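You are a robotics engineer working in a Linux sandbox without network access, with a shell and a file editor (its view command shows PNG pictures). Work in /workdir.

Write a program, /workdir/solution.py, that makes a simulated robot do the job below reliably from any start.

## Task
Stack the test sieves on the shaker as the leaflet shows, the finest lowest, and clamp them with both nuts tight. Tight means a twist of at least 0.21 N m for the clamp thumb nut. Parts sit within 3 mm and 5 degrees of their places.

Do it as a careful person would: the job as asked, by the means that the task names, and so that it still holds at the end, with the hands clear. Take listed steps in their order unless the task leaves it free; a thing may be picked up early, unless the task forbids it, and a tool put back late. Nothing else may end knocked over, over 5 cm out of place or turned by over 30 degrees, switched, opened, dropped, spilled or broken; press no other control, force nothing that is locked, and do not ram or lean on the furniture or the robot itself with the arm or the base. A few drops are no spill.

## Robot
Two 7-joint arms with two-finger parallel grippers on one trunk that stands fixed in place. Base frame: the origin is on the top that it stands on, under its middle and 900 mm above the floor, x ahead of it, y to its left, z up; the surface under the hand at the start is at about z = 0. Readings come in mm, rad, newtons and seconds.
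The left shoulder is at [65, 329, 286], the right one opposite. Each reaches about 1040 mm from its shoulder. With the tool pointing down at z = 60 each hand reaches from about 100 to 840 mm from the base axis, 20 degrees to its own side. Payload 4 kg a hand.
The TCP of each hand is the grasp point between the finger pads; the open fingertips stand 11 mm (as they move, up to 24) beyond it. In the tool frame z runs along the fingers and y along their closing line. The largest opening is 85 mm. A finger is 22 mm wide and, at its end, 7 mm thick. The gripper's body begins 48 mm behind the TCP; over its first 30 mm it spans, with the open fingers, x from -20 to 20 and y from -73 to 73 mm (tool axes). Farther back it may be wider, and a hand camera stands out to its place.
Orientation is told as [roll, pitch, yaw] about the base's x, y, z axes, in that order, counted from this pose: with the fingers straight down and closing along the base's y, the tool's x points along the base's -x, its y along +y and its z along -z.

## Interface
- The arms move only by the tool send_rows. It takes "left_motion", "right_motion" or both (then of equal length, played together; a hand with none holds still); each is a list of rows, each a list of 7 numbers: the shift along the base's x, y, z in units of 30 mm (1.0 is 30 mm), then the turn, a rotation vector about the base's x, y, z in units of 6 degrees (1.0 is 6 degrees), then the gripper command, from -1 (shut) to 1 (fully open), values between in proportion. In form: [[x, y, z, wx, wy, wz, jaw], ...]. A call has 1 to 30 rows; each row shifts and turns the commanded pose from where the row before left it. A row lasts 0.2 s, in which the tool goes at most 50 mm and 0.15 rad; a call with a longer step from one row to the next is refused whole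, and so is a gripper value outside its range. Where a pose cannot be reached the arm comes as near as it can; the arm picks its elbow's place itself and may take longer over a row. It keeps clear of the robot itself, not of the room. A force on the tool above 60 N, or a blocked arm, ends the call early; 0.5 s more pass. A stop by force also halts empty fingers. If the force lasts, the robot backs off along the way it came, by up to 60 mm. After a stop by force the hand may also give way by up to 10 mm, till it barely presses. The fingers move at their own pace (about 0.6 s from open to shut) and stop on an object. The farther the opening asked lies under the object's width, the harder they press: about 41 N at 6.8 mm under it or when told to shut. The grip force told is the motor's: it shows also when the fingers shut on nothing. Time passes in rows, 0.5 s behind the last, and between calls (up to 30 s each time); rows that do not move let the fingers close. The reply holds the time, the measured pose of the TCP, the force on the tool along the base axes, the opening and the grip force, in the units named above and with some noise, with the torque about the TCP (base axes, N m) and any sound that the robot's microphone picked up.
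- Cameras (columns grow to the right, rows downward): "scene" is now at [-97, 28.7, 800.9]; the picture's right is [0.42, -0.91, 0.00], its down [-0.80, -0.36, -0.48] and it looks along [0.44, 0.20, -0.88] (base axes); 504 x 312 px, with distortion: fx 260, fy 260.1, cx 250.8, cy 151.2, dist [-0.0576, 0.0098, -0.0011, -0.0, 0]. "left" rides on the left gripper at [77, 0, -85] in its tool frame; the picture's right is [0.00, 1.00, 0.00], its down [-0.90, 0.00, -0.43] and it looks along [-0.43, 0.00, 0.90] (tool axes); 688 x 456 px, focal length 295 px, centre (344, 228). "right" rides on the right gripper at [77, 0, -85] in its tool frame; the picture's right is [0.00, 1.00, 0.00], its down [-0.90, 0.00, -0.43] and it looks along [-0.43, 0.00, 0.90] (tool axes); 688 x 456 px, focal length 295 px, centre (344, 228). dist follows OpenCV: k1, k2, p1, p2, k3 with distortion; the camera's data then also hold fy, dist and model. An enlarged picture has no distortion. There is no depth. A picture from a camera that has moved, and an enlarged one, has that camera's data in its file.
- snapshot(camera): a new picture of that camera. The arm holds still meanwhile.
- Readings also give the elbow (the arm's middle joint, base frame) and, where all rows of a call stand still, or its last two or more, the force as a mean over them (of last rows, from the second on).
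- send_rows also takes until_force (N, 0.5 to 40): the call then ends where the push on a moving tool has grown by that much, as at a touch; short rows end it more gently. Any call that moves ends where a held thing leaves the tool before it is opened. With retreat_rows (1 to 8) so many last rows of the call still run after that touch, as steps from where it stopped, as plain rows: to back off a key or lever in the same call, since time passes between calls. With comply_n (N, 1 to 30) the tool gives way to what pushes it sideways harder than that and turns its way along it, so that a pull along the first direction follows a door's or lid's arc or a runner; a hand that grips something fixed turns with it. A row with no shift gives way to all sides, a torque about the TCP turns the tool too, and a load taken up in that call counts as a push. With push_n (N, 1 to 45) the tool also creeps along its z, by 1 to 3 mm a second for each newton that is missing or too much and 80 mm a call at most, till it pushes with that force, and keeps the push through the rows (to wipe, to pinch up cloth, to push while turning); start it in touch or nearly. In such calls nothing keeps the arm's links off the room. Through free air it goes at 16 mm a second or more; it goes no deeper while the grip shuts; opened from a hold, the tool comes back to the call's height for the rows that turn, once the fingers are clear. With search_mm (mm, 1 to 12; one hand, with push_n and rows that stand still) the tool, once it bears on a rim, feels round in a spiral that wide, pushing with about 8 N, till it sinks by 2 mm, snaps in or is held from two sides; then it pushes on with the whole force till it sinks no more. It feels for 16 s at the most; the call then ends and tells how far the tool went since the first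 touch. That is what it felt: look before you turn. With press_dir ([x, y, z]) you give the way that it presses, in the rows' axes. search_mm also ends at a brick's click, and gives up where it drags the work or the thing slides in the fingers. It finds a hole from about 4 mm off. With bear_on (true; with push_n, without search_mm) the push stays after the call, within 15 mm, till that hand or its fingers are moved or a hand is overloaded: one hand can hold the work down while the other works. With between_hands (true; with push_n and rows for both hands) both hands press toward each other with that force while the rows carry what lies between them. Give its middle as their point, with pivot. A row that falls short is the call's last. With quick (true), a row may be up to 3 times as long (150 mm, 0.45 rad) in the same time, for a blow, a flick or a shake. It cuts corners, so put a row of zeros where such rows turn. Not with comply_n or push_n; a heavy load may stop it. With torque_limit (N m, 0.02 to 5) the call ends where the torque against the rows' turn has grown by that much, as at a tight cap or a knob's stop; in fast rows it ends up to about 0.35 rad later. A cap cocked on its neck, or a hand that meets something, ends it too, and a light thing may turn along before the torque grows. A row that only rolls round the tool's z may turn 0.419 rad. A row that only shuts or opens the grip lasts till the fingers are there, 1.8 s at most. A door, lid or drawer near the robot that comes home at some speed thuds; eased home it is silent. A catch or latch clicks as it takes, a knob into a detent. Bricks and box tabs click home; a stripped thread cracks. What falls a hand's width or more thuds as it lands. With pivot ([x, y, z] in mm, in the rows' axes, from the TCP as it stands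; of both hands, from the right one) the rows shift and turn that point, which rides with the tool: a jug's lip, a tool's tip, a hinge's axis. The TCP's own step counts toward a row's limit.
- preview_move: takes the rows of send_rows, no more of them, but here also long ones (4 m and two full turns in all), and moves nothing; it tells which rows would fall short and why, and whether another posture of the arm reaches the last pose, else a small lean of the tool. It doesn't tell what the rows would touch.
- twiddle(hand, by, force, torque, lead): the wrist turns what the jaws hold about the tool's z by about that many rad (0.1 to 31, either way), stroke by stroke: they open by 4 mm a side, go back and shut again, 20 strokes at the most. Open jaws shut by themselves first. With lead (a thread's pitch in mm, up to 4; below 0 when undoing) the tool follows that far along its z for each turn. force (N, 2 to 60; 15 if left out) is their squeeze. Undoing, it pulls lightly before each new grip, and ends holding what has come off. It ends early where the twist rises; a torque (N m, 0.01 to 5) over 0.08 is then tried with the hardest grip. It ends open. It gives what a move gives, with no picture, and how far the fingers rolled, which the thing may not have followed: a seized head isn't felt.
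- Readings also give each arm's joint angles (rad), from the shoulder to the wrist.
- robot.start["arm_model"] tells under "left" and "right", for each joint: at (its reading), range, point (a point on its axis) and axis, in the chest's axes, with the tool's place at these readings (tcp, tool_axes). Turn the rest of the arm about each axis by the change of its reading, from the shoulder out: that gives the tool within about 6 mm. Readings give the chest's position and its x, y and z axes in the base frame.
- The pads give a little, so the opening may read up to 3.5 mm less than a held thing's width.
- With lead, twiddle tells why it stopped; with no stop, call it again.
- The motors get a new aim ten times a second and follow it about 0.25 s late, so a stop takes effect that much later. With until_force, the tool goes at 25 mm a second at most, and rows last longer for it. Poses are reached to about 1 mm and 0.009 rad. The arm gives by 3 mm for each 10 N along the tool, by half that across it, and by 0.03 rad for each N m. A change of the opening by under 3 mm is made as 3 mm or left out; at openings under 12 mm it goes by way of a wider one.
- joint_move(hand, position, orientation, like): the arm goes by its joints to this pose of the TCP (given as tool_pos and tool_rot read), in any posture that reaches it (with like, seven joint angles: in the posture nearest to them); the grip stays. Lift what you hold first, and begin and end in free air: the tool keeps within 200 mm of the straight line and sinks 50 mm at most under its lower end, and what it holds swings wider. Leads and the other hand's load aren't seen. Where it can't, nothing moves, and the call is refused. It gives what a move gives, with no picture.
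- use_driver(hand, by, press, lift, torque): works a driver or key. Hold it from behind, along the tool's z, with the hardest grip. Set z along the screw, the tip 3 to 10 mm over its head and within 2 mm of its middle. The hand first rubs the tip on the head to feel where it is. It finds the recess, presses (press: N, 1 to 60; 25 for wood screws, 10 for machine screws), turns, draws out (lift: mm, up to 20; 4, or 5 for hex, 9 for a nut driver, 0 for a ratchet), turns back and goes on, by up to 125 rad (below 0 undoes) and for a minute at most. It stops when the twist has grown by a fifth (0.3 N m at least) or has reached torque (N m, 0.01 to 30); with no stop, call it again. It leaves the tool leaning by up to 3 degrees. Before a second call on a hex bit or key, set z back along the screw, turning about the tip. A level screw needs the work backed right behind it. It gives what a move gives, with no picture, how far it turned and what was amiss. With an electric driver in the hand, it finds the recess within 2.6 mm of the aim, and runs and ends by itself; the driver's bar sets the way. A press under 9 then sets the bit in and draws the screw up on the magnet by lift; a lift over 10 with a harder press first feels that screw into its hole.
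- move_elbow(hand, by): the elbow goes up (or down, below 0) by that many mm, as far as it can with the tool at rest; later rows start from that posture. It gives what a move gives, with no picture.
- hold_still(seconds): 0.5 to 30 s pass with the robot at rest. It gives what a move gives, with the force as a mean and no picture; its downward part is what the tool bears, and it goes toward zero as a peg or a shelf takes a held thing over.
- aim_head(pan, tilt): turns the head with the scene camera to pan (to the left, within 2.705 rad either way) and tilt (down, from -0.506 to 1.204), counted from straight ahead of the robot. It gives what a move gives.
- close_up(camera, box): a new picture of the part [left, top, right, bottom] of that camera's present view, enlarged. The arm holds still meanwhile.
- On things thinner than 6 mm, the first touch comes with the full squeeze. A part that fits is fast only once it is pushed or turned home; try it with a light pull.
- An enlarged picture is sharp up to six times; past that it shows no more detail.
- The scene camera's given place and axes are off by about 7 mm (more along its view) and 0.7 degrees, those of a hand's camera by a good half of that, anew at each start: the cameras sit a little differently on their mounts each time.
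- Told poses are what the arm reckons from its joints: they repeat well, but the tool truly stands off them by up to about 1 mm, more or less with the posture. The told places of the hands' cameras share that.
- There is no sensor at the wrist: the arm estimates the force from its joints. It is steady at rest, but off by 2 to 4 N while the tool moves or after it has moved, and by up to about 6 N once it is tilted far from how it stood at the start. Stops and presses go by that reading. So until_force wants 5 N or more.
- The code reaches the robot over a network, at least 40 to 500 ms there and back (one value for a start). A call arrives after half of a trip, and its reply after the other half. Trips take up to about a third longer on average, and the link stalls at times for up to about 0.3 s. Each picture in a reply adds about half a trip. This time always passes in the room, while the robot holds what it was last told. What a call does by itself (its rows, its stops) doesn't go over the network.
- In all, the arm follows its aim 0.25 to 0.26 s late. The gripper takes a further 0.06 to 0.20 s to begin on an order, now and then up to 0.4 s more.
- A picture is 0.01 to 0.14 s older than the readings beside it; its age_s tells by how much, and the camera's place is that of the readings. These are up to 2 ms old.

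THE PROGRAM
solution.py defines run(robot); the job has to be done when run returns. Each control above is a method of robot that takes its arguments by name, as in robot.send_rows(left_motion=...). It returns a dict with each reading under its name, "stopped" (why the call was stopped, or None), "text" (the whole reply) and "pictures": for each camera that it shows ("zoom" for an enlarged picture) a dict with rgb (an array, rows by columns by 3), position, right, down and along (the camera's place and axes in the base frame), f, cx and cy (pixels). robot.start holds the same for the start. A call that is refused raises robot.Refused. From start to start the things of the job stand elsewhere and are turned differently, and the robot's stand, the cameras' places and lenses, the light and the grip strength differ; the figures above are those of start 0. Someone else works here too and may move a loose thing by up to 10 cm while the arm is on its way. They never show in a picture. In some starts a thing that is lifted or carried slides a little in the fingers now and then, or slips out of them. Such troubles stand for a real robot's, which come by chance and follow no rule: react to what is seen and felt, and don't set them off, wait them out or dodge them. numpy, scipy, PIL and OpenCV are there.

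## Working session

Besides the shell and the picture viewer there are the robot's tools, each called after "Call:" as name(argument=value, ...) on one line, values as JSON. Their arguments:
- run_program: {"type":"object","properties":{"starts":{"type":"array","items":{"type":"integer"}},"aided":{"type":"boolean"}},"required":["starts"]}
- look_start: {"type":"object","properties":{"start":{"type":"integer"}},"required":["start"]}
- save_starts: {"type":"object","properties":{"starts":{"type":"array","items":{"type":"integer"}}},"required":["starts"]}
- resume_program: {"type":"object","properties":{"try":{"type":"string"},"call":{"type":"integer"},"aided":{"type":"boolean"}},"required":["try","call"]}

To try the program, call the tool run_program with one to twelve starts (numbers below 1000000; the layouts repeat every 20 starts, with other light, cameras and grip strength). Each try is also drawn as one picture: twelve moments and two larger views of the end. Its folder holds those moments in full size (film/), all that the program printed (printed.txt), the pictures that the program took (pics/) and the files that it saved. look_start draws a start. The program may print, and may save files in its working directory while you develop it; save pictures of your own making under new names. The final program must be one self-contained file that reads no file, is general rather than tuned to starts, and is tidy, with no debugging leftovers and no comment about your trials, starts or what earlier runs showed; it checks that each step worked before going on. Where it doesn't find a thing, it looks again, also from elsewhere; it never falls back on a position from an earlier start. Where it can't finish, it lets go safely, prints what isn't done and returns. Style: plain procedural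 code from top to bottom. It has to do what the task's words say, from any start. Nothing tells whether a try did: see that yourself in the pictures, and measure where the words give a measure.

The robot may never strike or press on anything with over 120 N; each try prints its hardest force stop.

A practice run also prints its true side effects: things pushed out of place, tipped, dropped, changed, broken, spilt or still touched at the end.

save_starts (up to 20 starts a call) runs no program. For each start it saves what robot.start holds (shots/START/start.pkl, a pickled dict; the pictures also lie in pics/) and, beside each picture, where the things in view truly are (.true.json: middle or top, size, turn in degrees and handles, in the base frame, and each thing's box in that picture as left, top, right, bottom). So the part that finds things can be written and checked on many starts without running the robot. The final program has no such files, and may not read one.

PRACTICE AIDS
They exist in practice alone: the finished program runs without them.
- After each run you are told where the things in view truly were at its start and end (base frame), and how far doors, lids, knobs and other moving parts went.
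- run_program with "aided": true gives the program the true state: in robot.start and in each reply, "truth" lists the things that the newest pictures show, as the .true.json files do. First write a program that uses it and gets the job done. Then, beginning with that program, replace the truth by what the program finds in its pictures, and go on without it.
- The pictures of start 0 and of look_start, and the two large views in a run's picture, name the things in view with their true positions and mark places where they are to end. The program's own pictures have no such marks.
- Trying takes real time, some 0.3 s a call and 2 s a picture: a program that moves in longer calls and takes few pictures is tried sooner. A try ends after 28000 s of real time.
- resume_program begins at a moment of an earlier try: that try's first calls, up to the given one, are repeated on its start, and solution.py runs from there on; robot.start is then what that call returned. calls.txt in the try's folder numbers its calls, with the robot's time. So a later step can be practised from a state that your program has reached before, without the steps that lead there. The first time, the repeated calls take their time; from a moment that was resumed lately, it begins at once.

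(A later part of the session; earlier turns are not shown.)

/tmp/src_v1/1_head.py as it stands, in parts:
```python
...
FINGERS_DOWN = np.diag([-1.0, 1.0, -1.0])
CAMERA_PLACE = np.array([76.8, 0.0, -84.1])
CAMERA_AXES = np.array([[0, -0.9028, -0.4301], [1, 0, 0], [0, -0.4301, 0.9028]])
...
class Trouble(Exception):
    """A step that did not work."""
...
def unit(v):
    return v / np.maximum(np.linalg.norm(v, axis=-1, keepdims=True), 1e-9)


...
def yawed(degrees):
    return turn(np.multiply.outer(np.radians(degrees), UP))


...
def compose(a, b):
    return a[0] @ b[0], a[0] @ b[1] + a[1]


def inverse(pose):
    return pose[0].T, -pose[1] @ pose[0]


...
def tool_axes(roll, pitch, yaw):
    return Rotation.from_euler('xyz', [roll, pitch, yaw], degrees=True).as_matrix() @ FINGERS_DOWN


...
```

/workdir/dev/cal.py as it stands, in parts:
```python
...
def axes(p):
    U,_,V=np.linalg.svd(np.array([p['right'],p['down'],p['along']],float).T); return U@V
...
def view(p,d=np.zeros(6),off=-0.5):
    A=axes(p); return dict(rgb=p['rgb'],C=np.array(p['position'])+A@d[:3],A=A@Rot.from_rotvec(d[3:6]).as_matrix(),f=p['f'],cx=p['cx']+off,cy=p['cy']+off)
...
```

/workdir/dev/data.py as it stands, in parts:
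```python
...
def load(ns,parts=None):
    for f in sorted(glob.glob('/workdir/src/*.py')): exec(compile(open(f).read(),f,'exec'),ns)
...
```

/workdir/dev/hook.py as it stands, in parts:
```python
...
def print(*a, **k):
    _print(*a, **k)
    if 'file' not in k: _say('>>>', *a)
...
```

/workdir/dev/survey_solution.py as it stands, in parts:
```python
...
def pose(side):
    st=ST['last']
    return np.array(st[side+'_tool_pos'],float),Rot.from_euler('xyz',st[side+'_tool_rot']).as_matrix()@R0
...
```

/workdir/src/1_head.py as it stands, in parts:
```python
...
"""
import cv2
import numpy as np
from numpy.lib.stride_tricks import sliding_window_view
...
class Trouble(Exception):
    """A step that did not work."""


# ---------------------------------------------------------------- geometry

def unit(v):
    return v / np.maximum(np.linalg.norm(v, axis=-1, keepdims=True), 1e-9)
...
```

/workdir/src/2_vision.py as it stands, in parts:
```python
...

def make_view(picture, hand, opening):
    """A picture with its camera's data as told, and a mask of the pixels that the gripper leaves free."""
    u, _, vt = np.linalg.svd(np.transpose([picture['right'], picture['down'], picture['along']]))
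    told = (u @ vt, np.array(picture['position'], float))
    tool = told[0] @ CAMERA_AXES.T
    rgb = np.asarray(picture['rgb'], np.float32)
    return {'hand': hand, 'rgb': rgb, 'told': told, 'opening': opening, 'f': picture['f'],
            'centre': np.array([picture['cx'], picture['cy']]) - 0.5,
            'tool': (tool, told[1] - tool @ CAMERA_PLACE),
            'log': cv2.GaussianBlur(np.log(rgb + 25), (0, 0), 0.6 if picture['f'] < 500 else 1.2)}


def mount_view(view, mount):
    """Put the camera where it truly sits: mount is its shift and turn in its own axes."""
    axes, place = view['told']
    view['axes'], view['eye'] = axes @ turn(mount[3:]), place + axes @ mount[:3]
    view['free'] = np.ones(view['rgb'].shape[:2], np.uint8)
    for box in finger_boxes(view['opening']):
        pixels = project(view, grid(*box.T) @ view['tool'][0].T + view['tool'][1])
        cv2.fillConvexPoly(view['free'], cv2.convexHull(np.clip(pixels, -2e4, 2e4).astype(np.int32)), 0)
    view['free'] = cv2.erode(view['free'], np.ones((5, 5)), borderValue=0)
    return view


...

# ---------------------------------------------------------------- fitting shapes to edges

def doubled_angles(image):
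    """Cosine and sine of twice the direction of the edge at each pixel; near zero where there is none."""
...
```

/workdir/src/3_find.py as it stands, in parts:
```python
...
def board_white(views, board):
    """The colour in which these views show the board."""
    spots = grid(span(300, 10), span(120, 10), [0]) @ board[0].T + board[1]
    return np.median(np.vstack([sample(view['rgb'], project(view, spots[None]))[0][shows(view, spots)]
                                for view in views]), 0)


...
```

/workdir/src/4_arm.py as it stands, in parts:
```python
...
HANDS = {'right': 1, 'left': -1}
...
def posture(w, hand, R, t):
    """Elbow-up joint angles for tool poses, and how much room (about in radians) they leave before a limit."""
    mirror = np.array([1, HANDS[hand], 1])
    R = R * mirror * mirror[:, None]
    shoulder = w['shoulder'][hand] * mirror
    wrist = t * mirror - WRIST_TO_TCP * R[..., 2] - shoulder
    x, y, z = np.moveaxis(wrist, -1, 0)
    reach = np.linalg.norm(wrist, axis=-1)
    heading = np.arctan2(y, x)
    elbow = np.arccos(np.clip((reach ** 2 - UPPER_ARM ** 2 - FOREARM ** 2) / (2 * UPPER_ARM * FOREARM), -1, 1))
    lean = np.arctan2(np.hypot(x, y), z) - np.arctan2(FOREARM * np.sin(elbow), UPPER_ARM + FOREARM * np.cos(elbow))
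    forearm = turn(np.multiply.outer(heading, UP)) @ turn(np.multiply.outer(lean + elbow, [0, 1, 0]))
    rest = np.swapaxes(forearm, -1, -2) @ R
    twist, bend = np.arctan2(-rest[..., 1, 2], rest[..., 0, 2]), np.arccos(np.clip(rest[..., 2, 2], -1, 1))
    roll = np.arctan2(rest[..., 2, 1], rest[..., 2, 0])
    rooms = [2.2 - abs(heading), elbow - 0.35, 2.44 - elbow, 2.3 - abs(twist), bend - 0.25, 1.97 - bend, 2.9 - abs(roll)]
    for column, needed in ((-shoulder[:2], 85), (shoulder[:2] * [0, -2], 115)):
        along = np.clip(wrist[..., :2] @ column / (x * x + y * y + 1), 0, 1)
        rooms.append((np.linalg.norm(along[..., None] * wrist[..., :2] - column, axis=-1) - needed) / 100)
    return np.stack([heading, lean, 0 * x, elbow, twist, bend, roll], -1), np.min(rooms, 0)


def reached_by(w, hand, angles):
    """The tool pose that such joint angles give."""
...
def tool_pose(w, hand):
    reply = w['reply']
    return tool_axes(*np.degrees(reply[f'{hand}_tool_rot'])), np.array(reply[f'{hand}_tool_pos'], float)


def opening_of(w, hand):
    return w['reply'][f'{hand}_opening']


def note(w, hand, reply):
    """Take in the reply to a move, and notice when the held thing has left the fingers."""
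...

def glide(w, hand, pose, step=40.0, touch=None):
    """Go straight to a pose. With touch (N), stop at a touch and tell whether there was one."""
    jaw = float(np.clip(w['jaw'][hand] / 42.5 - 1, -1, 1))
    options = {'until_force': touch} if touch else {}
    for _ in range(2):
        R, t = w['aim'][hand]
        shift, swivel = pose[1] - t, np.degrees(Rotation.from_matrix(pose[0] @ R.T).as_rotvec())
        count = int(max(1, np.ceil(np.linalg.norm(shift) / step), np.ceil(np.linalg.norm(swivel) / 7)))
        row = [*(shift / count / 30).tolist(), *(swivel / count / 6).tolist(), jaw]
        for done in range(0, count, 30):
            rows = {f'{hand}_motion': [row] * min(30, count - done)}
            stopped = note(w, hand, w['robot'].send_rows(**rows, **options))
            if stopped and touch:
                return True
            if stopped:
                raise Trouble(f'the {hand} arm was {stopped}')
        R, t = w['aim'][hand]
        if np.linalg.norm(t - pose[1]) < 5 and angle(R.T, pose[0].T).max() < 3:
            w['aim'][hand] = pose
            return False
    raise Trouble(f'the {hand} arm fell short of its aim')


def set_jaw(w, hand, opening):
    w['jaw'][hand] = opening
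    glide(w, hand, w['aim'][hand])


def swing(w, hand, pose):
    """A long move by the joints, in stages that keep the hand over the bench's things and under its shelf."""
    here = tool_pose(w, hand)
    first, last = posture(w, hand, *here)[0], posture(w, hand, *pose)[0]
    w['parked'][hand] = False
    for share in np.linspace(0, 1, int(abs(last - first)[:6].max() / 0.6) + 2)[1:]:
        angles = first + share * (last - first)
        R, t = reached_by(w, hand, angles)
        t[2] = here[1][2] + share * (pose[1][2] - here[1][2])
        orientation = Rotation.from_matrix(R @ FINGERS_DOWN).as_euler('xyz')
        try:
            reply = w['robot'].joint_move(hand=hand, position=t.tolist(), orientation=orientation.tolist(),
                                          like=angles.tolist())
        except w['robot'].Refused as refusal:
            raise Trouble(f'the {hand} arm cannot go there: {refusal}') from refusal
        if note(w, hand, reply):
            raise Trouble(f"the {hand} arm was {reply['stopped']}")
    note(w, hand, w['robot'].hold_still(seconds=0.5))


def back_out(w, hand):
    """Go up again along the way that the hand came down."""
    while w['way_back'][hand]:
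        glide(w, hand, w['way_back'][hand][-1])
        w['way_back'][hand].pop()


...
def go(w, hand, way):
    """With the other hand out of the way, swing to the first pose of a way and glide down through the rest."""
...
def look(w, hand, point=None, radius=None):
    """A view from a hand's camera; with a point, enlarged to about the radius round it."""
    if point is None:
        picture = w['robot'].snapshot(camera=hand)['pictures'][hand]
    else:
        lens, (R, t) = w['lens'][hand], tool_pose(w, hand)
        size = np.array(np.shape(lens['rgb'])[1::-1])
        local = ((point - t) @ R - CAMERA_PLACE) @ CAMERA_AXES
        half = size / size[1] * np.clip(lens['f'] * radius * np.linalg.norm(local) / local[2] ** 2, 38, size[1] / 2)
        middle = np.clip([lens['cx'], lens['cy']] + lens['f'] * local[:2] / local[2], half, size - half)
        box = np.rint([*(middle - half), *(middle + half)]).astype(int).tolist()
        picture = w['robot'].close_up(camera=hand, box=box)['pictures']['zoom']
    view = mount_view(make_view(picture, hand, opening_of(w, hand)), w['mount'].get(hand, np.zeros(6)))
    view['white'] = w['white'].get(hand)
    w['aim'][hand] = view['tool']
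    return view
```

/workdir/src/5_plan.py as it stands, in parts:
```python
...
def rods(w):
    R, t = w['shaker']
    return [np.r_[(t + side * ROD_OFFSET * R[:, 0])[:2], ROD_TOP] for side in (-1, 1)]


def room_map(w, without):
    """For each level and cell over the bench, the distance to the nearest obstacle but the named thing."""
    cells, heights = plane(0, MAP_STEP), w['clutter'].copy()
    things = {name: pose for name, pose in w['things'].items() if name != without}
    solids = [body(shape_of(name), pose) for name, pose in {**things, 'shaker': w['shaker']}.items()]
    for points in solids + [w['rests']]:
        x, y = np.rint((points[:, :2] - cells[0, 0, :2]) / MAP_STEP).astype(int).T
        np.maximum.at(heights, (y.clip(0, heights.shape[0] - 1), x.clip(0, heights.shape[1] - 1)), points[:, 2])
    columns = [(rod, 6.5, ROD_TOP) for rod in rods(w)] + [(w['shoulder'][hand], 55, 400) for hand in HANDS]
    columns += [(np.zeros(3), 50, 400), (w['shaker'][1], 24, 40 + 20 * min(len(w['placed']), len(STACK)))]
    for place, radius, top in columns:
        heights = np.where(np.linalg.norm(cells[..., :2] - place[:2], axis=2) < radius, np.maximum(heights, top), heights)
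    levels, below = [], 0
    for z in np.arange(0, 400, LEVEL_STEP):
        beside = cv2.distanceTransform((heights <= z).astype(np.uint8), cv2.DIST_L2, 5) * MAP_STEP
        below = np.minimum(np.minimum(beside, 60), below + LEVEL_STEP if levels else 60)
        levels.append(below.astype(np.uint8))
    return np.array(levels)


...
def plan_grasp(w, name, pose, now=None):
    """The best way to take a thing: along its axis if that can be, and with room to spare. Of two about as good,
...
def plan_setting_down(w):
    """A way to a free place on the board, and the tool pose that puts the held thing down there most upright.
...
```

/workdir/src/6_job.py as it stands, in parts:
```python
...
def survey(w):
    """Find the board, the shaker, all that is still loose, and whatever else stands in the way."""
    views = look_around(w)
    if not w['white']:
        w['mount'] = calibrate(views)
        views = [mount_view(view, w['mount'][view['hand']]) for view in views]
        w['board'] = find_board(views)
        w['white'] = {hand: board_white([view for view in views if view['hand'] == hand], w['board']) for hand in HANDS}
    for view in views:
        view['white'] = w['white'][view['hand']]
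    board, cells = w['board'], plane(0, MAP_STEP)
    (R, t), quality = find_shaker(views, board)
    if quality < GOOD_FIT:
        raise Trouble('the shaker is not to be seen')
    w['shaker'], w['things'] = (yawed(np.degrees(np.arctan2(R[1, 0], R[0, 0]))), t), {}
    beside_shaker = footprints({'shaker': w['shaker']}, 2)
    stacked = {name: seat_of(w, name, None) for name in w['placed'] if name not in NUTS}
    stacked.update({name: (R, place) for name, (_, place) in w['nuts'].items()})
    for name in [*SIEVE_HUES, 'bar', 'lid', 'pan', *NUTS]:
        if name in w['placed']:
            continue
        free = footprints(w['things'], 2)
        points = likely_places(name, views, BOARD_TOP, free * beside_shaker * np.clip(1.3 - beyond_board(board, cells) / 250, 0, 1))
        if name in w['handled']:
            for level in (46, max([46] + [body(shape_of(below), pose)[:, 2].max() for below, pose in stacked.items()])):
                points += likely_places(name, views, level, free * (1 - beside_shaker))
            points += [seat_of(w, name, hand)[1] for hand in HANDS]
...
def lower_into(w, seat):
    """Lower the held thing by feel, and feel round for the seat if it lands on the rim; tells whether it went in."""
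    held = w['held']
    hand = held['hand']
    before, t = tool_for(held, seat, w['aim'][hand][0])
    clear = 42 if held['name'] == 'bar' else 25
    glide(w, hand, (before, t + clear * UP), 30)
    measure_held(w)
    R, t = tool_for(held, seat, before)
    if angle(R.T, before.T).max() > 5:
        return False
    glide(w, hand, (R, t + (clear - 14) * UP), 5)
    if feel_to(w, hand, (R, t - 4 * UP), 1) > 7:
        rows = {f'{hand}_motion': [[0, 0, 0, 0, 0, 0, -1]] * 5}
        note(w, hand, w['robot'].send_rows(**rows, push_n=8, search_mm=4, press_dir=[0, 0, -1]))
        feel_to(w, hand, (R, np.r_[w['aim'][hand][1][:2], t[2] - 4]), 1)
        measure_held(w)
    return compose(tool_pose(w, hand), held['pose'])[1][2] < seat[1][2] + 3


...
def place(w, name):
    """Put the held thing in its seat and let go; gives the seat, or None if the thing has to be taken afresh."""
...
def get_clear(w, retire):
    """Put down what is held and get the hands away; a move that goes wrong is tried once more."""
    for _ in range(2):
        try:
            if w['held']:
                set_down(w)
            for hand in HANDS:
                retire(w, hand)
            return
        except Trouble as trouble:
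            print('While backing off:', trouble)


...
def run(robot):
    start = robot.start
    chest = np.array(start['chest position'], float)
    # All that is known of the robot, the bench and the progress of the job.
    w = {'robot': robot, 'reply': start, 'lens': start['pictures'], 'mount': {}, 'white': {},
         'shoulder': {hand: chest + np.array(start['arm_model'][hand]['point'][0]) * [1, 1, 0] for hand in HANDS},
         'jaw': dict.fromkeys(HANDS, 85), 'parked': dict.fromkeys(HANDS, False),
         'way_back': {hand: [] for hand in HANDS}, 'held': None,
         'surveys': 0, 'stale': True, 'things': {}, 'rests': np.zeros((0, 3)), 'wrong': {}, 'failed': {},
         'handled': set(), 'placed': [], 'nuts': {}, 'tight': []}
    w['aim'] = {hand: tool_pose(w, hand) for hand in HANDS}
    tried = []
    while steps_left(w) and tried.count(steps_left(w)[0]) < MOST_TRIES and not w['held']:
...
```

```bash
cd /workdir && cat > /tmp/t72.py <<'E'
import sys; sys.path.insert(0,'/workdir/dev')
from data import *
load(globals())
R=pickle.load(open('runs/018_start72/rec.pkl','rb'))
r=R['rec'][52]; w=r['w']; w['clutter']=R['surveys'][-1]['clutter']
v=r['views'][-1]
w['held']['pose']=compose(inverse(v['tool']),r['pose'])
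way,end=plan_setting_down(w)
here=v['tool']
eul=lambda R:np.degrees(Rotation.from_matrix(R@FINGERS_DOWN).as_euler('xyz'))
print('here',here[1],eul(here[0]),posture(w,'right',*here))
for p in way+[end]: print(p[1],eul(p[0]),posture(w,'right',*p))
first,last=posture(w,'right',*here)[0],posture(w,'right',*way[0])[0]
for share in np.linspace(0, 1, int(abs(last - first)[:6].max() / 0.6) + 2)[1:]:
    a=first+share*(last-first); Rr,t=reached_by(w,'right',a); print(a,t,eul(Rr))
    t[2]=here[1][2]+share*(way[0][1][2]-here[1][2]); print('   ',t,posture(w,'right',Rr,t))
print(w['shoulder'])
R=pickle.load(open('runs/018_start68/rec.pkl','rb'))
r=R['rec'][71]; w=r['w']; w['clutter']=R['surveys'][-1]['clutter']
p=plan_grasp(w,'first nut',R['rec'][70]['pose'])
for q in p['way']+[p['grasp']]: print(p['hand'],q[1],eul(q[0]),posture(w,p['hand'],*q))
print(w['shoulder'])
s=pickle.load(open('shots/72/start.pkl','rb')); print(s['arm_model']['right']['range'])
E
python3 /tmp/t72.py
```

```text
here [ 208.69 -134.5   330.62] [-15.51   9.84  35.15] (array([1.12, 0.05, 0.  , 1.78, 0.16, 1.59, 2.64]), np.float64(0.2576103085194732))
[292.66 -96.82 330.  ] [  0.  30. 120.] (array([ 1.17,  0.24,  0.  ,  1.64,  0.41,  1.59, -2.28]), np.float64(0.378308025974849))
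[292.66 -96.82 121.96] [  0.  30. 120.] (array([ 1.17,  0.54,  0.  ,  1.98,  0.49,  1.01, -2.57]), np.float64(0.3347782129219774))
[ 310.16 -127.13   61.34] [  0.  30. 120.] (array([ 1.1 ,  0.66,  0.  ,  2.09,  0.62,  0.8 , -2.67]), np.float64(0.22700338495696215))
[ 310.16 -127.13   41.34] [  0.  30. 120.] (array([ 1.1 ,  0.71,  0.  ,  2.09,  0.66,  0.76, -2.72]), np.float64(0.1787893941014138))
[ 1.17  0.24  0.    1.64  0.41  1.59 -2.28] [292.66 -96.82 330.  ] [ -0.  30. 120.]
    [292.66 -96.82 330.  ] (array([ 1.17,  0.24,  0.  ,  1.64,  0.41,  1.59, -2.28]), np.float64(0.378308025974849))
{'right': array([  60.1, -329.9,  285.7]), 'left': array([ 60.1, 330.1, 285.7])}
left [ 170.99 -263.2   330.  ] [  -0.     -0.   -149.14] (array([ 1.39,  0.77,  0.  ,  0.63, -0.  ,  1.74, -1.92]), np.float64(0.14460206014976762))
left [ 185.69 -341.84  137.8 ] [  -0.     -0.   -149.14] (array([ 1.39,  1.08,  0.  ,  0.61, -0.  ,  1.45, -1.92]), np.float64(0.06280681313444177))
left [ 185.69 -341.84   27.8 ] [  -0.     -0.   -149.14] (array([ 1.39,  1.18,  0.  ,  0.75, -0.  ,  1.22, -1.92]), np.float64(0.06280677186251139))
{'right': array([  60.1, -330. ,  285.7]), 'left': array([ 60.1, 330. , 285.7])}
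[[-3.05433, 3.05433], [-2.19911, 2.19911], [-3.05433, 3.05433], [0.03491, 2.53073], [-3.05433, 3.05433], [-2.04204, 2.04204], [-3.05433, 3.05433]]
```

```bash
cd /workdir && cat > solution.py <<'E'
import numpy as np
def run(robot):
    s=robot.start
    print({k:v for k,v in s.items() if k not in('pictures','text','truth','arm_model')}, list(s))
    r=robot.hold_still(seconds=0.5)
    print(r['right_tool_pos'],np.degrees(r['right_tool_rot']),r['right_joint angles'],r['right_elbow'],r['left_joint angles'])
    def jm(p,o,like=None):
        try:
            k={'like':like} if like else {}
            r=robot.joint_move(hand='right',position=p,orientation=np.radians(o).tolist(),**k)
            print('ok',p,o,like,r['right_joint angles'],r['stopped'],r['time']); return True
        except robot.Refused as e: print('refused',p,o,like,e)
    home=lambda:jm(list(r['right_tool_pos']),np.degrees(r['right_tool_rot']).tolist(),r['right_joint angles'])
    if jm([292.66,-96.82,330],[0,30,120],[1.17,0.24,0,1.64,0.41,1.59,-2.28]): home()
    if jm([292.66,-96.82,330],[0,30,120]): home()
    import sys; sys.path.insert(0,'/workdir/dev')
    ns={}
    for f in ('1_head','4_arm'): exec(open('/workdir/src/%s.py'%f).read(),ns)
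    w={'shoulder':{'right':np.array([60.1,-329.9,285.7])}}
    a=np.array([1.12,0.05,0,1.78,0.16,1.59,2.64]); b=np.array([1.17,0.24,0,1.64,0.41,1.59,-2.28])
    for share in (0.25,0.5,0.75,1):
        q=a+share*(b-a); R,t=ns['reached_by'](w,'right',q); t[2]=330
        jm(t.tolist(),ns['Rotation'].from_matrix(R@ns['FINGERS_DOWN']).as_euler('xyz',degrees=True).tolist(),q.tolist())
    home()
E
```

```text
(no output)
```

Call:
resume_program(try="018_start72", call=360, aided=true)

```text
start 72: the program ran to its end; ended at 646 s after 8 calls; force stops 0; side effects: sieve mesh1200 is still touched; picture: runs/021_start72/film.png
truly, at the start (base frame, mm): sieve shaker middle [415.0, 21.0, 123.0], turned 107.0 degrees; catch pan middle [470.0, -277.0, 25.0], turned -149.0 degrees; test sieve middle [425.0, 179.0, 25.0], turned -89.0 degrees; test sieve middle [337.0, -215.0, 25.0], turned -131.0 degrees; test sieve middle [177.0, 224.0, 13.0], turned -102.0 degrees; test sieve middle [432.0, -121.0, 25.0], turned -29.0 degrees; test sieve middle [316.0, 246.0, 25.0], turned -142.0 degrees; test sieve middle [214.0, -173.0, 22.0], turned -81.0 degrees; sieve lid middle [451.0, 261.0, 24.0], turned -115.0 degrees; clamp bar middle [263.0, 25.0, 25.0], turned -89.0 degrees; clamp thumb nut middle [255.0, 374.0, 8.0], turned -16.0 degrees; clamp thumb nut middle [136.0, -233.0, 8.0], turned 140.0 degrees; print key middle [593.0, -110.0, 79.0], slid to -0.0 (shut 0.0, open 3.0); sieve stack leaflet middle [612.0, 260.0, 133.0], turned -90.0 degrees; label printer cover middle [661.0, -70.0, 91.0], turned to -0.0 degrees (shut 0.0, open 95.0); roasted bean jar middle [410.0, 400.0, 50.0], turned -90.0 degrees
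truly, at the end (base frame, mm): sieve shaker middle [415.0, 21.0, 123.0], turned 107.0 degrees; catch pan middle [415.0, 22.0, 59.0], turned -116.0 degrees; test sieve middle [414.0, 22.0, 79.0], turned 129.0 degrees; test sieve middle [414.0, 22.0, 99.0], turned -93.0 degrees; test sieve middle [414.0, 22.0, 119.0], turned -24.0 degrees; test sieve middle [414.0, 21.0, 139.0], turned 55.0 degrees; test sieve middle [414.0, 21.0, 159.0], turned -99.0 degrees; test sieve middle [297.0, -101.0, 314.0], turned 0.0 degrees; sieve lid middle [451.0, 261.0, 24.0], turned -115.0 degrees; clamp bar middle [264.0, 25.0, 25.0], turned -89.0 degrees; clamp thumb nut middle [255.0, 374.0, 8.0], turned -16.0 degrees; clamp thumb nut middle [136.0, -233.0, 8.0], turned 140.0 degrees; sieve board middle [348.0, 27.0, 10.0], turned -89.0 degrees; probe thermometer middle [252.0, 500.0, 9.0], turned -102.0 degrees; teal t-shirt middle [98.0, 784.0, 32.0], its own corners (two of the hem, then the upper outer ends) [[19.0, 779.0, 1.0], [91.0, 789.0, 1.0], [147.0, 686.0, 1.0], [43.0, 861.0, 1.0]], the middle of its top edge [182.0, 762.0, 5.0], 20% lying open; print key middle [593.0, -110.0, 79.0], slid to -0.0 (shut 0.0, open 3.0)
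truly, parts that move: print key slides from 0 (shut) to 3 (open) mm: -0 at the start, -0 to -0 on the way, -0 at the end; label printer cover turns from 0 (shut) to 95 (open) degrees: -0 at the start, -0 to -0 on the way, -0 at the end; sealer jaw turns from -24 (shut) to 0 (open) degrees: -24 at the start, -24 to -24 on the way, -24 at the end; grinder crank turns from 0 (shut) to 360 (open) degrees: -0 at the start, -0 to -0 on the way, -0 at the end; sealer timer dial turns from 0 (shut) to 100 (open) degrees: 0 at the start, 0 to 0 on the way, 0 at the end
, 705.0], 'right_tool_pos': [208.7, -134.7, 331.0], 'right_tool_rot': [-0.27, 0.173, 0.613], 'right_contact_force': [0.7, -1.0, 0.1], 'right_torque': [0.1, 0.19, -0.09], 'right_opening': 57.6, 'right_gripper_force': 31.6, 'right_joint angles': [0.995, 0.056, -0.124, 1.777, 0.162, 1.59, 2.639], 'right_elbow': [77.1, -313.9, 706.0], 'chest position': [0.1, 0.1, 285.7], 'chest axes': [[1.0, 0.0, 0.0], [0.0, 1.0, 0.0], [0.0, 0.0, 1.0]], 'head pan, tilt': [0.195, 1.084], '2.17 times; it has an f, cx and cy of its own': ''} ['stopped', 'text', 'time', 'left_tool_pos', 'left_tool_rot', 'left_contact_force', 'left_torque', 'left_opening', 'left_gripper_force', 'left_joint angles', 'left_elbow', 'right_tool_pos', 'right_tool_rot', 'right_contact_force', 'right_torque', 'right_opening', 'right_gripper_force', 'right_joint angles', 'right_elbow', 'chest position', 'chest axes', 'head pan, tilt', '2.17 times; it has an f, cx and cy of its own', 'truth', 'pictures', 'arm_model']
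[208.7, -134.7, 330.9] [-15.46986047   9.91216986  35.12231284] [0.995, 0.056, -0.124, 1.778, 0.161, 1.59, 2.639] [77.1, -313.9, 706.0] [-1.187, -0.079, 0.087, 1.733, 0.01, 1.487, 0.749]
refused [292.66, -96.82, 330] [0, 30, 120] [1.17, 0.24, 0, 1.64, 0.41, 1.59, -2.28] it found no way there; nothing moved
refused [292.66, -96.82, 330] [0, 30, 120] None it found no way there; nothing moved
ok [231.00375973434842, -126.1643479280234, 330.0] [-14.903155444275097, -14.813861558896312, -30.74830544690712] [1.1325, 0.0975, 0.0, 1.745, 0.2225, 1.59, 1.4100000000000001] [1.126, 0.098, 0.0, 1.749, 0.222, 1.583, 1.419] None 632.6
ok [252.311754155689, -116.73495051785324, 330.0] [13.04615236126262, -19.970200232275573, -104.19265213685594] [1.145, 0.14500000000000002, 0.0, 1.71, 0.285, 1.59, 0.18000000000000016] [1.173, 0.141, 0.035, 1.716, 0.284, 1.583, 0.185] None 637.0
ok [273.2103736947125, -106.34460477918125, 330.0] [25.73300641384598, 7.380229944644932, -169.3364888267447] [1.1575, 0.1925, 0.0, 1.6749999999999998, 0.3475, 1.59, -1.0499999999999998] [1.182, 0.188, 0.033, 1.681, 0.344, 1.581, -1.037] None 641.4
ok [293.6040302532535, -94.98588943928053, 330.0] [-0.24168650126191665, 29.81552312119385, 119.82587537831401] [1.17, 0.24, 0.0, 1.64, 0.41, 1.59, -2.28] [1.185, 0.243, 0.028, 1.637, 0.403, 1.588, -2.267] None 645.9
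refused [208.7, -134.7, 330.9] [-15.469860468532229, 9.91216985576324, 35.12231284151947] [0.995, 0.056, -0.124, 1.778, 0.161, 1.59, 2.639] it found no way there; nothing moved
```

```bash
cd /workdir
cat src/1_head.py src/4_arm.py > solution.py && cat >> solution.py <<'E'

def run(robot):
    np.set_printoptions(precision=2,suppress=True,linewidth=200)
    start = robot.start
    chest = np.array(start['chest position'], float)
    w = {'robot': robot, 'reply': start, 'shoulder': {hand: chest + np.array(start['arm_model'][hand]['point'][0]) * [1, 1, 0] for hand in HANDS},
         'jaw': dict.fromkeys(HANDS, 85), 'parked': dict.fromkeys(HANDS, False), 'way_back': {hand: [] for hand in HANDS}, 'held': None}
    w['aim'] = {hand: tool_pose(w, hand) for hand in HANDS}
    S=w['shoulder']['right']
    first=True
    for yaw in (-150,-60,30,120):
        go(w,'left',[(tool_axes(0,0,yaw),np.array([300.,-150,330]))])
        for z in (330,200,100,30):
          for bearing in (-5,35,80):
            d=yawed(bearing)[:,0]
            a=np.r_[(S+230*d)[:2],z]; here=w['aim']['left'][1]
            rows=[[*((np.r_[a[:2],330]-here)/30),0,0,0,1],[0,0,(z-330)/30,0,0,0,1]]+[[*(-d*10/30),0,0,0,1]]*14
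            r=robot.preview_move(left_motion=[[float(x) for x in q] for q in rows])
            if first: print(r); first=False
            print(yaw,z,bearing,posture(w,'left',tool_axes(0,0,yaw),a)[0],r['text'][:330].replace('\n',' '))
E
```

```text
(no output)
```

Call:
run_program(starts=[68], aided=true)

```text
start 68: the program ran to its end; ended at 65 s after 61 calls; force stops 0; side effects: none; picture: runs/022_start68/film.png
truly, at the start (base frame, mm): sieve shaker middle [335.0, -2.0, 123.0], turned -87.0 degrees; catch pan middle [216.0, -150.0, 25.0], turned -11.0 degrees; test sieve middle [430.0, 138.0, 25.0], turned -66.0 degrees; test sieve middle [439.0, -44.0, 25.0], turned 76.0 degrees; test sieve middle [274.0, 294.0, 25.0], turned 144.0 degrees; test sieve middle [449.0, -174.0, 25.0], turned -83.0 degrees; test sieve middle [430.0, 35.0, 25.0], turned 1.0 degrees; test sieve middle [276.0, -255.0, 25.0], turned 160.0 degrees; sieve lid middle [374.0, 258.0, 24.0], turned -98.0 degrees; clamp bar middle [235.0, -7.0, 25.0], turned -87.0 degrees; clamp thumb nut middle [238.0, 147.0, 20.0], turned -96.0 degrees; clamp thumb nut middle [186.0, -343.0, 8.0], turned 31.0 degrees; print key middle [593.0, -110.0, 79.0], slid to -0.0 (shut 0.0, open 3.0); sieve stack leaflet middle [611.0, 261.0, 133.0], turned -92.0 degrees; label printer cover middle [661.0, -70.0, 91.0], turned to -0.0 degrees (shut 0.0, open 95.0); roasted bean jar middle [410.0, 400.0, 50.0], turned -90.0 degrees
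truly, at the end (base frame, mm): sieve shaker middle [335.0, -2.0, 123.0], turned -87.0 degrees; catch pan middle [216.0, -150.0, 25.0], turned -11.0 degrees; test sieve middle [430.0, 138.0, 25.0], turned -66.0 degrees; test sieve middle [439.0, -44.0, 25.0], turned 76.0 degrees; test sieve middle [274.0, 294.0, 25.0], turned 144.0 degrees; test sieve middle [449.0, -174.0, 25.0], turned -83.0 degrees; test sieve middle [430.0, 35.0, 25.0], turned 1.0 degrees; test sieve middle [276.0, -255.0, 25.0], turned 160.0 degrees; sieve lid middle [374.0, 258.0, 24.0], turned -98.0 degrees; clamp bar middle [235.0, -7.0, 25.0], turned -87.0 degrees; clamp thumb nut middle [238.0, 147.0, 20.0], turned -96.0 degrees; clamp thumb nut middle [186.0, -343.0, 8.0], turned 31.0 degrees; sieve board middle [320.0, -3.0, 10.0], turned -87.0 degrees; print key middle [593.0, -110.0, 79.0], slid to -0.0 (shut 0.0, open 3.0); sample pouch middle [320.0, -595.0, 6.0]; sample pouch middle [320.0, -480.0, 6.0]
truly, parts that move: print key slides from 0 (shut) to 3 (open) mm: -0 at the start, -0 to -0 on the way, -0 at the end; label printer cover turns from 0 (shut) to 95 (open) degrees: -0 at the start, -0 to -0 on the way, -0 at the end; sealer jaw turns from -24 (shut) to 0 (open) degrees: -24 at the start, -24 to -24 on the way, -24 at the end
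et the other arm; short by 5.0 mm and 0.0 rad; no clear posture reaches the last pose from here; it does with the tool turned by [-0.14, 0.227, 0.0] rad about the base axes)
120 200 -5 [ 1.25  1.27  0.    0.   -0.    1.87 -0.2 ] left hand would fall short: row 1, 2, 3, 4, 5, 14, 15, 16 (row 1: joint 4, 6 at its end (1 is at the shoulder); short by 78.0 mm and 0.0 rad; no clear posture reaches the last pose from here)
120 200 35 [ 1.23  0.68  0.    1.23 -0.    1.23 -0.18] left hand would fall short: row 12, 13, 14, 15, 16 (row 12: the arm would meet the other arm; short by 6.0 mm and 0.0 rad; no clear posture reaches the last pose from here)
120 200 80 [ 1.48  0.41  0.    1.71 -0.    1.03 -0.43] left hand would fall short: row 13, 14, 15, 16 (row 13: the arm would meet the other arm; short by 5.0 mm and 0.0 rad; no clear posture reaches the last pose from here; it does with the tool turned by [-0.14, 0.227, 0.0] rad about the base axes)
120 100 -5 [ 1.25  1.28  0.    0.28 -0.    1.58 -0.2 ] left hand would fall short: row 1, 2, 14, 15, 16 (row 1: joint 4, 6 at its end (1 is at the shoulder); short by 78.0 mm and 0.0 rad; no clear posture reaches the last pose from here)
120 100 35 [ 1.23  0.79  0.    1.37 -0.    0.99 -0.18] left hand would fall short: row 13, 14, 15, 16 (row 13: the arm would meet the robot's body; short by 11.0 mm and 0.0 rad; no clear posture reaches the last pose from here)
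120 100 80 [ 1.48  0.56  0.    1.84 -0.    0.74 -0.43] left hand would fall short: row 12, 13, 14, 15, 16 (row 12: the arm would meet the other arm; short by 9.0 mm and 0.0 rad; no clear posture reaches the last pose from here; it does with the tool turned by [-0.454, -0.262, 0.0] rad about the base axes)
120 30 -5 [ 1.25  1.32  0.    0.42 -0.    1.41 -0.2 ] left hand would fall short: row 1, 2, 13, 14, 15, 16 (row 1: joint 4, 6 at its end (1 is at the shoulder); short by 78.0 mm and 0.0 rad; no clear posture reaches the last pose from here)
120 30 35 [ 1.23  0.89  0.    1.41 -0.    0.84 -0.18] left hand would fall short: row 13, 14, 15, 16 (row 13: the arm would meet the robot's body; short by 11.0 mm and 0.0 rad; no clear posture reaches the last pose from here)
120 30 80 [ 1.48  0.7   0.    1.89 -0.    0.55 -0.43] left hand would fall short: row 12, 13, 14, 15, 16 (row 12: the arm would meet the robot's body; short by 4.0 mm and 0.0 rad; no clear posture reaches the last pose from here; it does with the tool turned by [-0.454, -0.262, 0.0] rad about the base axes)
```

```bash
cd /workdir && python3 - <<'E'
import re
for l in open('runs/022_start68/printed.txt'):
    m=re.match(r'(-?\d+) (\d+) (-?\d+) \[.*?\] (.*)',l)
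    if not m: print(l[:600]); continue
    t=m[4]; rows=re.search(r'row ([\d, ]+) \((.*?);',t)
    if rows:
        r=[int(x) for x in rows[1].split(',')]; k=16
        while k-1 in r: k-=1
        print(m[1],m[2],m[3],'first short at distance',230-10*(k-2),rows[2])
    else: print(m[1],m[2],m[3],t[:80])
E
```

```text
{'stopped': None, 'text': 'left hand would fall short: row 1, 2, 3, 4, 5, 6, 7, 8, 9, 10, 11, 12, 13, 14, 15, 16 (row 1: joint 4, 6 at its end (1 is at the shoulder); short by 76.0 mm and 0.0 rad; no clear posture reaches the last pose from here)', 'left hand would fall short': 'row 1, 2, 3, 4, 5, 6, 7, 8, 9, 10, 11, 12, 13, 14, 15, 16 (row 1: joint 4, 6 at its end (1 is at the shoulder); short by 76.0 mm and 0.0 rad; no clear posture reaches the last pose from here)', 'truth': [{'name': 'sieve shaker', 'centre': [335.0, -2.0, 123.0], 'size': [160.0, 100.0, 223.0], 'yaw': -87.0, 'tilt': 0, 'fo
-150 330 -5 first short at distance 240 row 1: joint 4, 6 at its end (1 is at the shoulder)
-150 330 35 first short at distance 90 row 16: the arm would meet the other arm
-150 330 80 first short at distance 90 row 16: the arm would meet the other arm
-150 200 -5 first short at distance 110 row 1: joint 4, 6 at its end (1 is at the shoulder)
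-150 200 35 first short at distance 110 row 14: the arm would meet the other arm
-150 200 80 first short at distance 110 row 14: the arm would meet the other arm
-150 100 -5 first short at distance 100 row 1: joint 4, 6 at its end (1 is at the shoulder)
-150 100 35 first short at distance 100 row 15: the arm would meet the other arm
-150 100 80 first short at distance 100 row 15: the arm would meet the robot's body
-150 30 -5 first short at distance 120 row 1: joint 4, 6 at its end (1 is at the shoulder)
-150 30 35 first short at distance 100 row 15: the arm would meet the other arm
-150 30 80 first short at distance 100 row 15: the arm would meet the robot's body
-60 330 -5 first short at distance 240 row 1: joint 4, 6 at its end (1 is at the shoulder)
-60 330 35 first short at distance 110 row 14: the arm would meet the other arm
-60 330 80 first short at distance 90 row 16: the arm would meet the other arm
-60 200 -5 first short at distance 110 row 1: joint 4, 6 at its end (1 is at the shoulder)
-60 200 35 first short at distance 130 row 12: the arm would meet the other arm
-60 200 80 first short at distance 100 row 15: the arm would meet the other arm
-60 100 -5 first short at distance 130 row 1: joint 4, 6 at its end (1 is at the shoulder)
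-60 100 35 first short at distance 120 row 13: the arm would meet the robot's body
-60 100 80 first short at distance 90 row 16: the arm would meet the robot's body
-60 30 -5 first short at distance 120 row 1: joint 4, 6 at its end (1 is at the shoulder)
-60 30 35 first short at distance 120 row 13: the arm would meet the robot's body
-60 30 80 first short at distance 90 row 16: the arm would meet the other arm
30 330 -5 first short at distance 240 row 1: joint 4, 6 at its end (1 is at the shoulder)
30 330 35 first short at distance 120 row 13: the arm would meet the other arm
30 330 80 first short at distance 130 row 12: the arm would meet the other arm
30 200 -5 first short at distance 110 row 1: joint 4, 6 at its end (1 is at the shoulder)
30 200 35 first short at distance 160 row 9: the arm would meet the other arm
30 200 80 first short at distance 110 row 14: the arm would meet the other arm
30 100 -5 first short at distance 140 row 1: joint 4, 6 at its end (1 is at the shoulder)
30 100 35 first short at distance 150 row 10: the arm would meet the robot's body
30 100 80 first short at distance 120 row 13: the arm would meet the other arm
30 30 -5 first short at distance 130 row 1: joint 4, 6 at its end (1 is at the shoulder)
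30 30 35 first short at distance 150 row 10: the arm would meet the robot's body
30 30 80 first short at distance 120 row 13: the arm would meet the robot's body
120 330 -5 first short at distance 240 row 1: joint 4, 6 at its end (1 is at the shoulder)
120 330 35 first short at distance 110 row 14: the arm would meet the other arm
120 330 80 first short at distance 130 row 12: the arm would meet the other arm
120 200 -5 first short at distance 110 row 1: joint 4, 6 at its end (1 is at the shoulder)
120 200 35 first short at distance 130 row 12: the arm would meet the other arm
120 200 80 first short at distance 120 row 13: the arm would meet the other arm
120 100 -5 first short at distance 110 row 1: joint 4, 6 at its end (1 is at the shoulder)
120 100 35 first short at distance 120 row 13: the arm would meet the robot's body
120 100 80 first short at distance 130 row 12: the arm would meet the other arm
120 30 -5 first short at distance 120 row 1: joint 4, 6 at its end (1 is at the shoulder)
120 30 35 first short at distance 120 row 13: the arm would meet the robot's body
120 30 80 first short at distance 130 row 12: the arm would meet the robot's body
```

```bash
cd /workdir && cp -r src /tmp/src_v2 && python3 - <<'E'
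import re
def sub(f,a,b,n=1):
    s=open(f).read(); assert s.count(a)>=1,(f,a); assert n!=1 or s.count(a)==1,(f,a,s.count(a)); open(f,'w').write(s.replace(a,b))
H,V,F,A,P,J=['src/%s.py'%n for n in('1_head','2_vision','3_find','4_arm','5_plan','6_job')]
sub(H,'''"""
import cv2''','''"""
from contextlib import suppress

import cv2''')
sub(H,'''    """A step that did not work."""
''','''    """A step that did not work."""


class OutOfReach(Trouble):
    """A pose that the arm did not get to."""
''')
sub(V,'def make_view(picture, hand, opening):\n    """A picture with its camera\'s data as told, and a mask of the pixels that the gripper leaves free."""',
      'def make_view(picture, hand, tool, opening):\n    """A picture with its camera\'s data as told, and the pose and opening of the hand that took it."""')
sub(V,'''    told = (u @ vt, np.array(picture['position'], float))
    tool = told[0] @ CAMERA_AXES.T
''','')
sub(V,'''    return {'hand': hand, 'rgb': rgb, 'told': told, 'opening': opening, 'f': picture['f'],
            'centre': np.array([picture['cx'], picture['cy']]) - 0.5,
            'tool': (tool, told[1] - tool @ CAMERA_PLACE),
''','''    return {'hand': hand, 'tool': tool, 'opening': opening, 'told': (u @ vt, np.array(picture['position'], float)),
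            'f': picture['f'], 'centre': np.array([picture['cx'], picture['cy']]) - 0.5, 'rgb': rgb,
''')
sub(V,'''    """Put the camera where it truly sits: mount is its shift and turn in its own axes."""''',
      '''    """Put the camera where it truly sits (mount: its shift and turn in its own axes), and mask the gripper."""''')
sub(V,'''

# ---------------------------------------------------------------- fitting''','''

def reading_bias(views):
    """By how much an arm's readings of its TCP stand off the places that are told for its camera."""
    slopes = np.vstack([np.c_[view['tool'][0], np.eye(3)] for view in views] + [0.2 * np.eye(6)[3:]])
    gaps = np.concatenate([view['told'][1] - view['tool'][1] for view in views] + [np.zeros(3)])
    return np.linalg.lstsq(slopes, gaps, rcond=None)[0][3:]


# ---------------------------------------------------------------- fitting''')
sub(A,"(shoulder[:2] * [0, -2], 115)","(shoulder[:2] * [0, -2], 145)")
sub(A,"np.array(reply[f'{hand}_tool_pos'], float)","reply[f'{hand}_tool_pos'] + w['bias'][hand]")
sub(A,'''def glide(w, hand, pose, step=40.0, touch=None):
    """Go straight to a pose. With touch (N), stop at a touch and tell whether there was one."""
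    jaw = float(np.clip(w['jaw'][hand] / 42.5 - 1, -1, 1))
    options''','''def send(w, hand, motion, count, **options):
    """So many like rows of a motion, with the fingers as they were last set; tells why they stopped, if they did."""
    row = [*np.array(motion, float).tolist(), float(np.clip(w['jaw'][hand] / 42.5 - 1, -1, 1))]
    return note(w, hand, w['robot'].send_rows(**{f'{hand}_motion': [row] * count}, **options))


def glide(w, hand, pose, step=40.0, touch=None):
    """Go straight to a pose. With touch (N), stop at a touch and tell whether there was one."""
    options''')
sub(A,'''        row = [*(shift / count / 30).tolist(), *(swivel / count / 6).tolist(), jaw]
        for done in range(0, count, 30):
            rows = {f'{hand}_motion': [row] * min(30, count - done)}
            stopped = note(w, hand, w['robot'].send_rows(**rows, **options))
''','''        for done in range(0, count, 30):
            stopped = send(w, hand, np.r_[shift / 30, swivel / 6] / count, min(30, count - done), **options)
''')
sub(A,"raise Trouble(f'the {hand} arm fell short","raise OutOfReach(f'the {hand} arm fell short")
sub(A,'''    w['jaw'][hand] = opening
    glide(w, hand, w['aim'][hand])''','''    w['jaw'][hand] = opening
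    send(w, hand, np.zeros(6), 1)''')
sub(A,'''    for share in np.linspace(0, 1, int(abs(last - first)[:6].max() / 0.6) + 2)[1:]:''',
'''    for share in np.linspace(0, 1, int(max(abs(last - first) / ([0.6] * 6 + [1.4]))) + 2)[1:]:''')
sub(A,'''        except w['robot'].Refused as refusal:
            raise Trouble(f'the {hand} arm cannot go there: {refusal}') from refusal
''','''        except w['robot'].Refused:
            glide(w, hand, (R, t))
            continue
''')
sub(A,"position=t.tolist(), orientation=orientation.tolist(),\n                                          like=angles.tolist())",
      "position=(t - w['bias'][hand]).tolist(),\n                                          orientation=orientation.tolist(), like=angles.tolist())")
sub(A,'''    """Go up again along the way that the hand came down."""
    while w['way_back'][hand]:
        glide(w, hand, w['way_back'][hand][-1])
        w['way_back'][hand].pop()''','''    """Go up again along the way that the hand came down, or where the arm cannot, nearer to its own side."""
    while w['way_back'][hand]:
        R, t = w['way_back'][hand][-1]
        homeward = unit((w['shoulder'][hand] + [350, 0, 0] - t) * [1, 1, 0])
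        for shift in (0, 40, 90):
            with suppress(OutOfReach):
                glide(w, hand, (R, t + shift * homeward))
                break
        w['way_back'][hand].pop()''')
sub(A,'''    if point is None:
        picture = w['robot'].snapshot''','''    w['aim'][hand] = R, t = tool_pose(w, hand)
    if point is None:
        picture = w['robot'].snapshot''')
sub(A,"lens, (R, t) = w['lens'][hand], tool_pose(w, hand)","lens = w['lens'][hand]")
sub(A,"make_view(picture, hand, opening_of(w, hand)), w['mount'].get(hand, np.zeros(6)))","make_view(picture, hand, (R, t), opening_of(w, hand)), w['mount'][hand])")
sub(A,"    w['aim'][hand] = view['tool']\n","")
sub(P,"(w['shoulder'][hand], 55, 400)","(w['shoulder'][hand], 72, 400)")
sub(P,"(np.zeros(3), 50, 400)","(np.zeros(3), 60, 400)")
sub(J,'''        w['white'] = {hand: board_white([view for view in views if view['hand'] == hand], w['board']) for hand in HANDS}
''','''        for hand in HANDS:
            own = [view for view in views if view['hand'] == hand]
            w['white'][hand], w['bias'][hand] = board_white(own, w['board']), reading_bias(own)
''')
sub(J,'''    stacked.update({name: (R, place) for name, (_, place) in w['nuts'].items()})
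''','''    for name, (hand, place) in w['nuts'].items():
        place[:2] = min(rods(w), key=lambda rod: np.linalg.norm(rod - place))[:2]
        stacked[name] = R, place
''')
sub(J,'''        rows = {f'{hand}_motion': [[0, 0, 0, 0, 0, 0, -1]] * 5}
        note(w, hand, w['robot'].send_rows(**rows, push_n=8, search_mm=4, press_dir=[0, 0, -1]))
''','''        # The shaker is light and may be dragged along, so it has to be sighted anew afterwards.
        w['stale'] = True
        send(w, hand, np.zeros(6), 5, push_n=8, search_mm=4, press_dir=[0, 0, -1])
''')
sub(J,"'lens': start['pictures'], 'mount': {}, 'white': {},","'lens': start['pictures'], 'white': {},\n         'mount': dict.fromkeys(HANDS, np.zeros(6)), 'bias': dict.fromkeys(HANDS, np.zeros(3)),")
E
grep -n "turn_nut\|def screw_on" src/6_job.py
```

```text
295:def turn_nut(w, hand, place, way):
316:def screw_on(w, hand, name, seat):
318:    tight = turn_nut(w, hand, seat[1], 1)
325:        turn_nut(w, hand, np.r_[home[:2], t[2]], -1)
355:    if not turn_nut(w, hand, place, 1):
```

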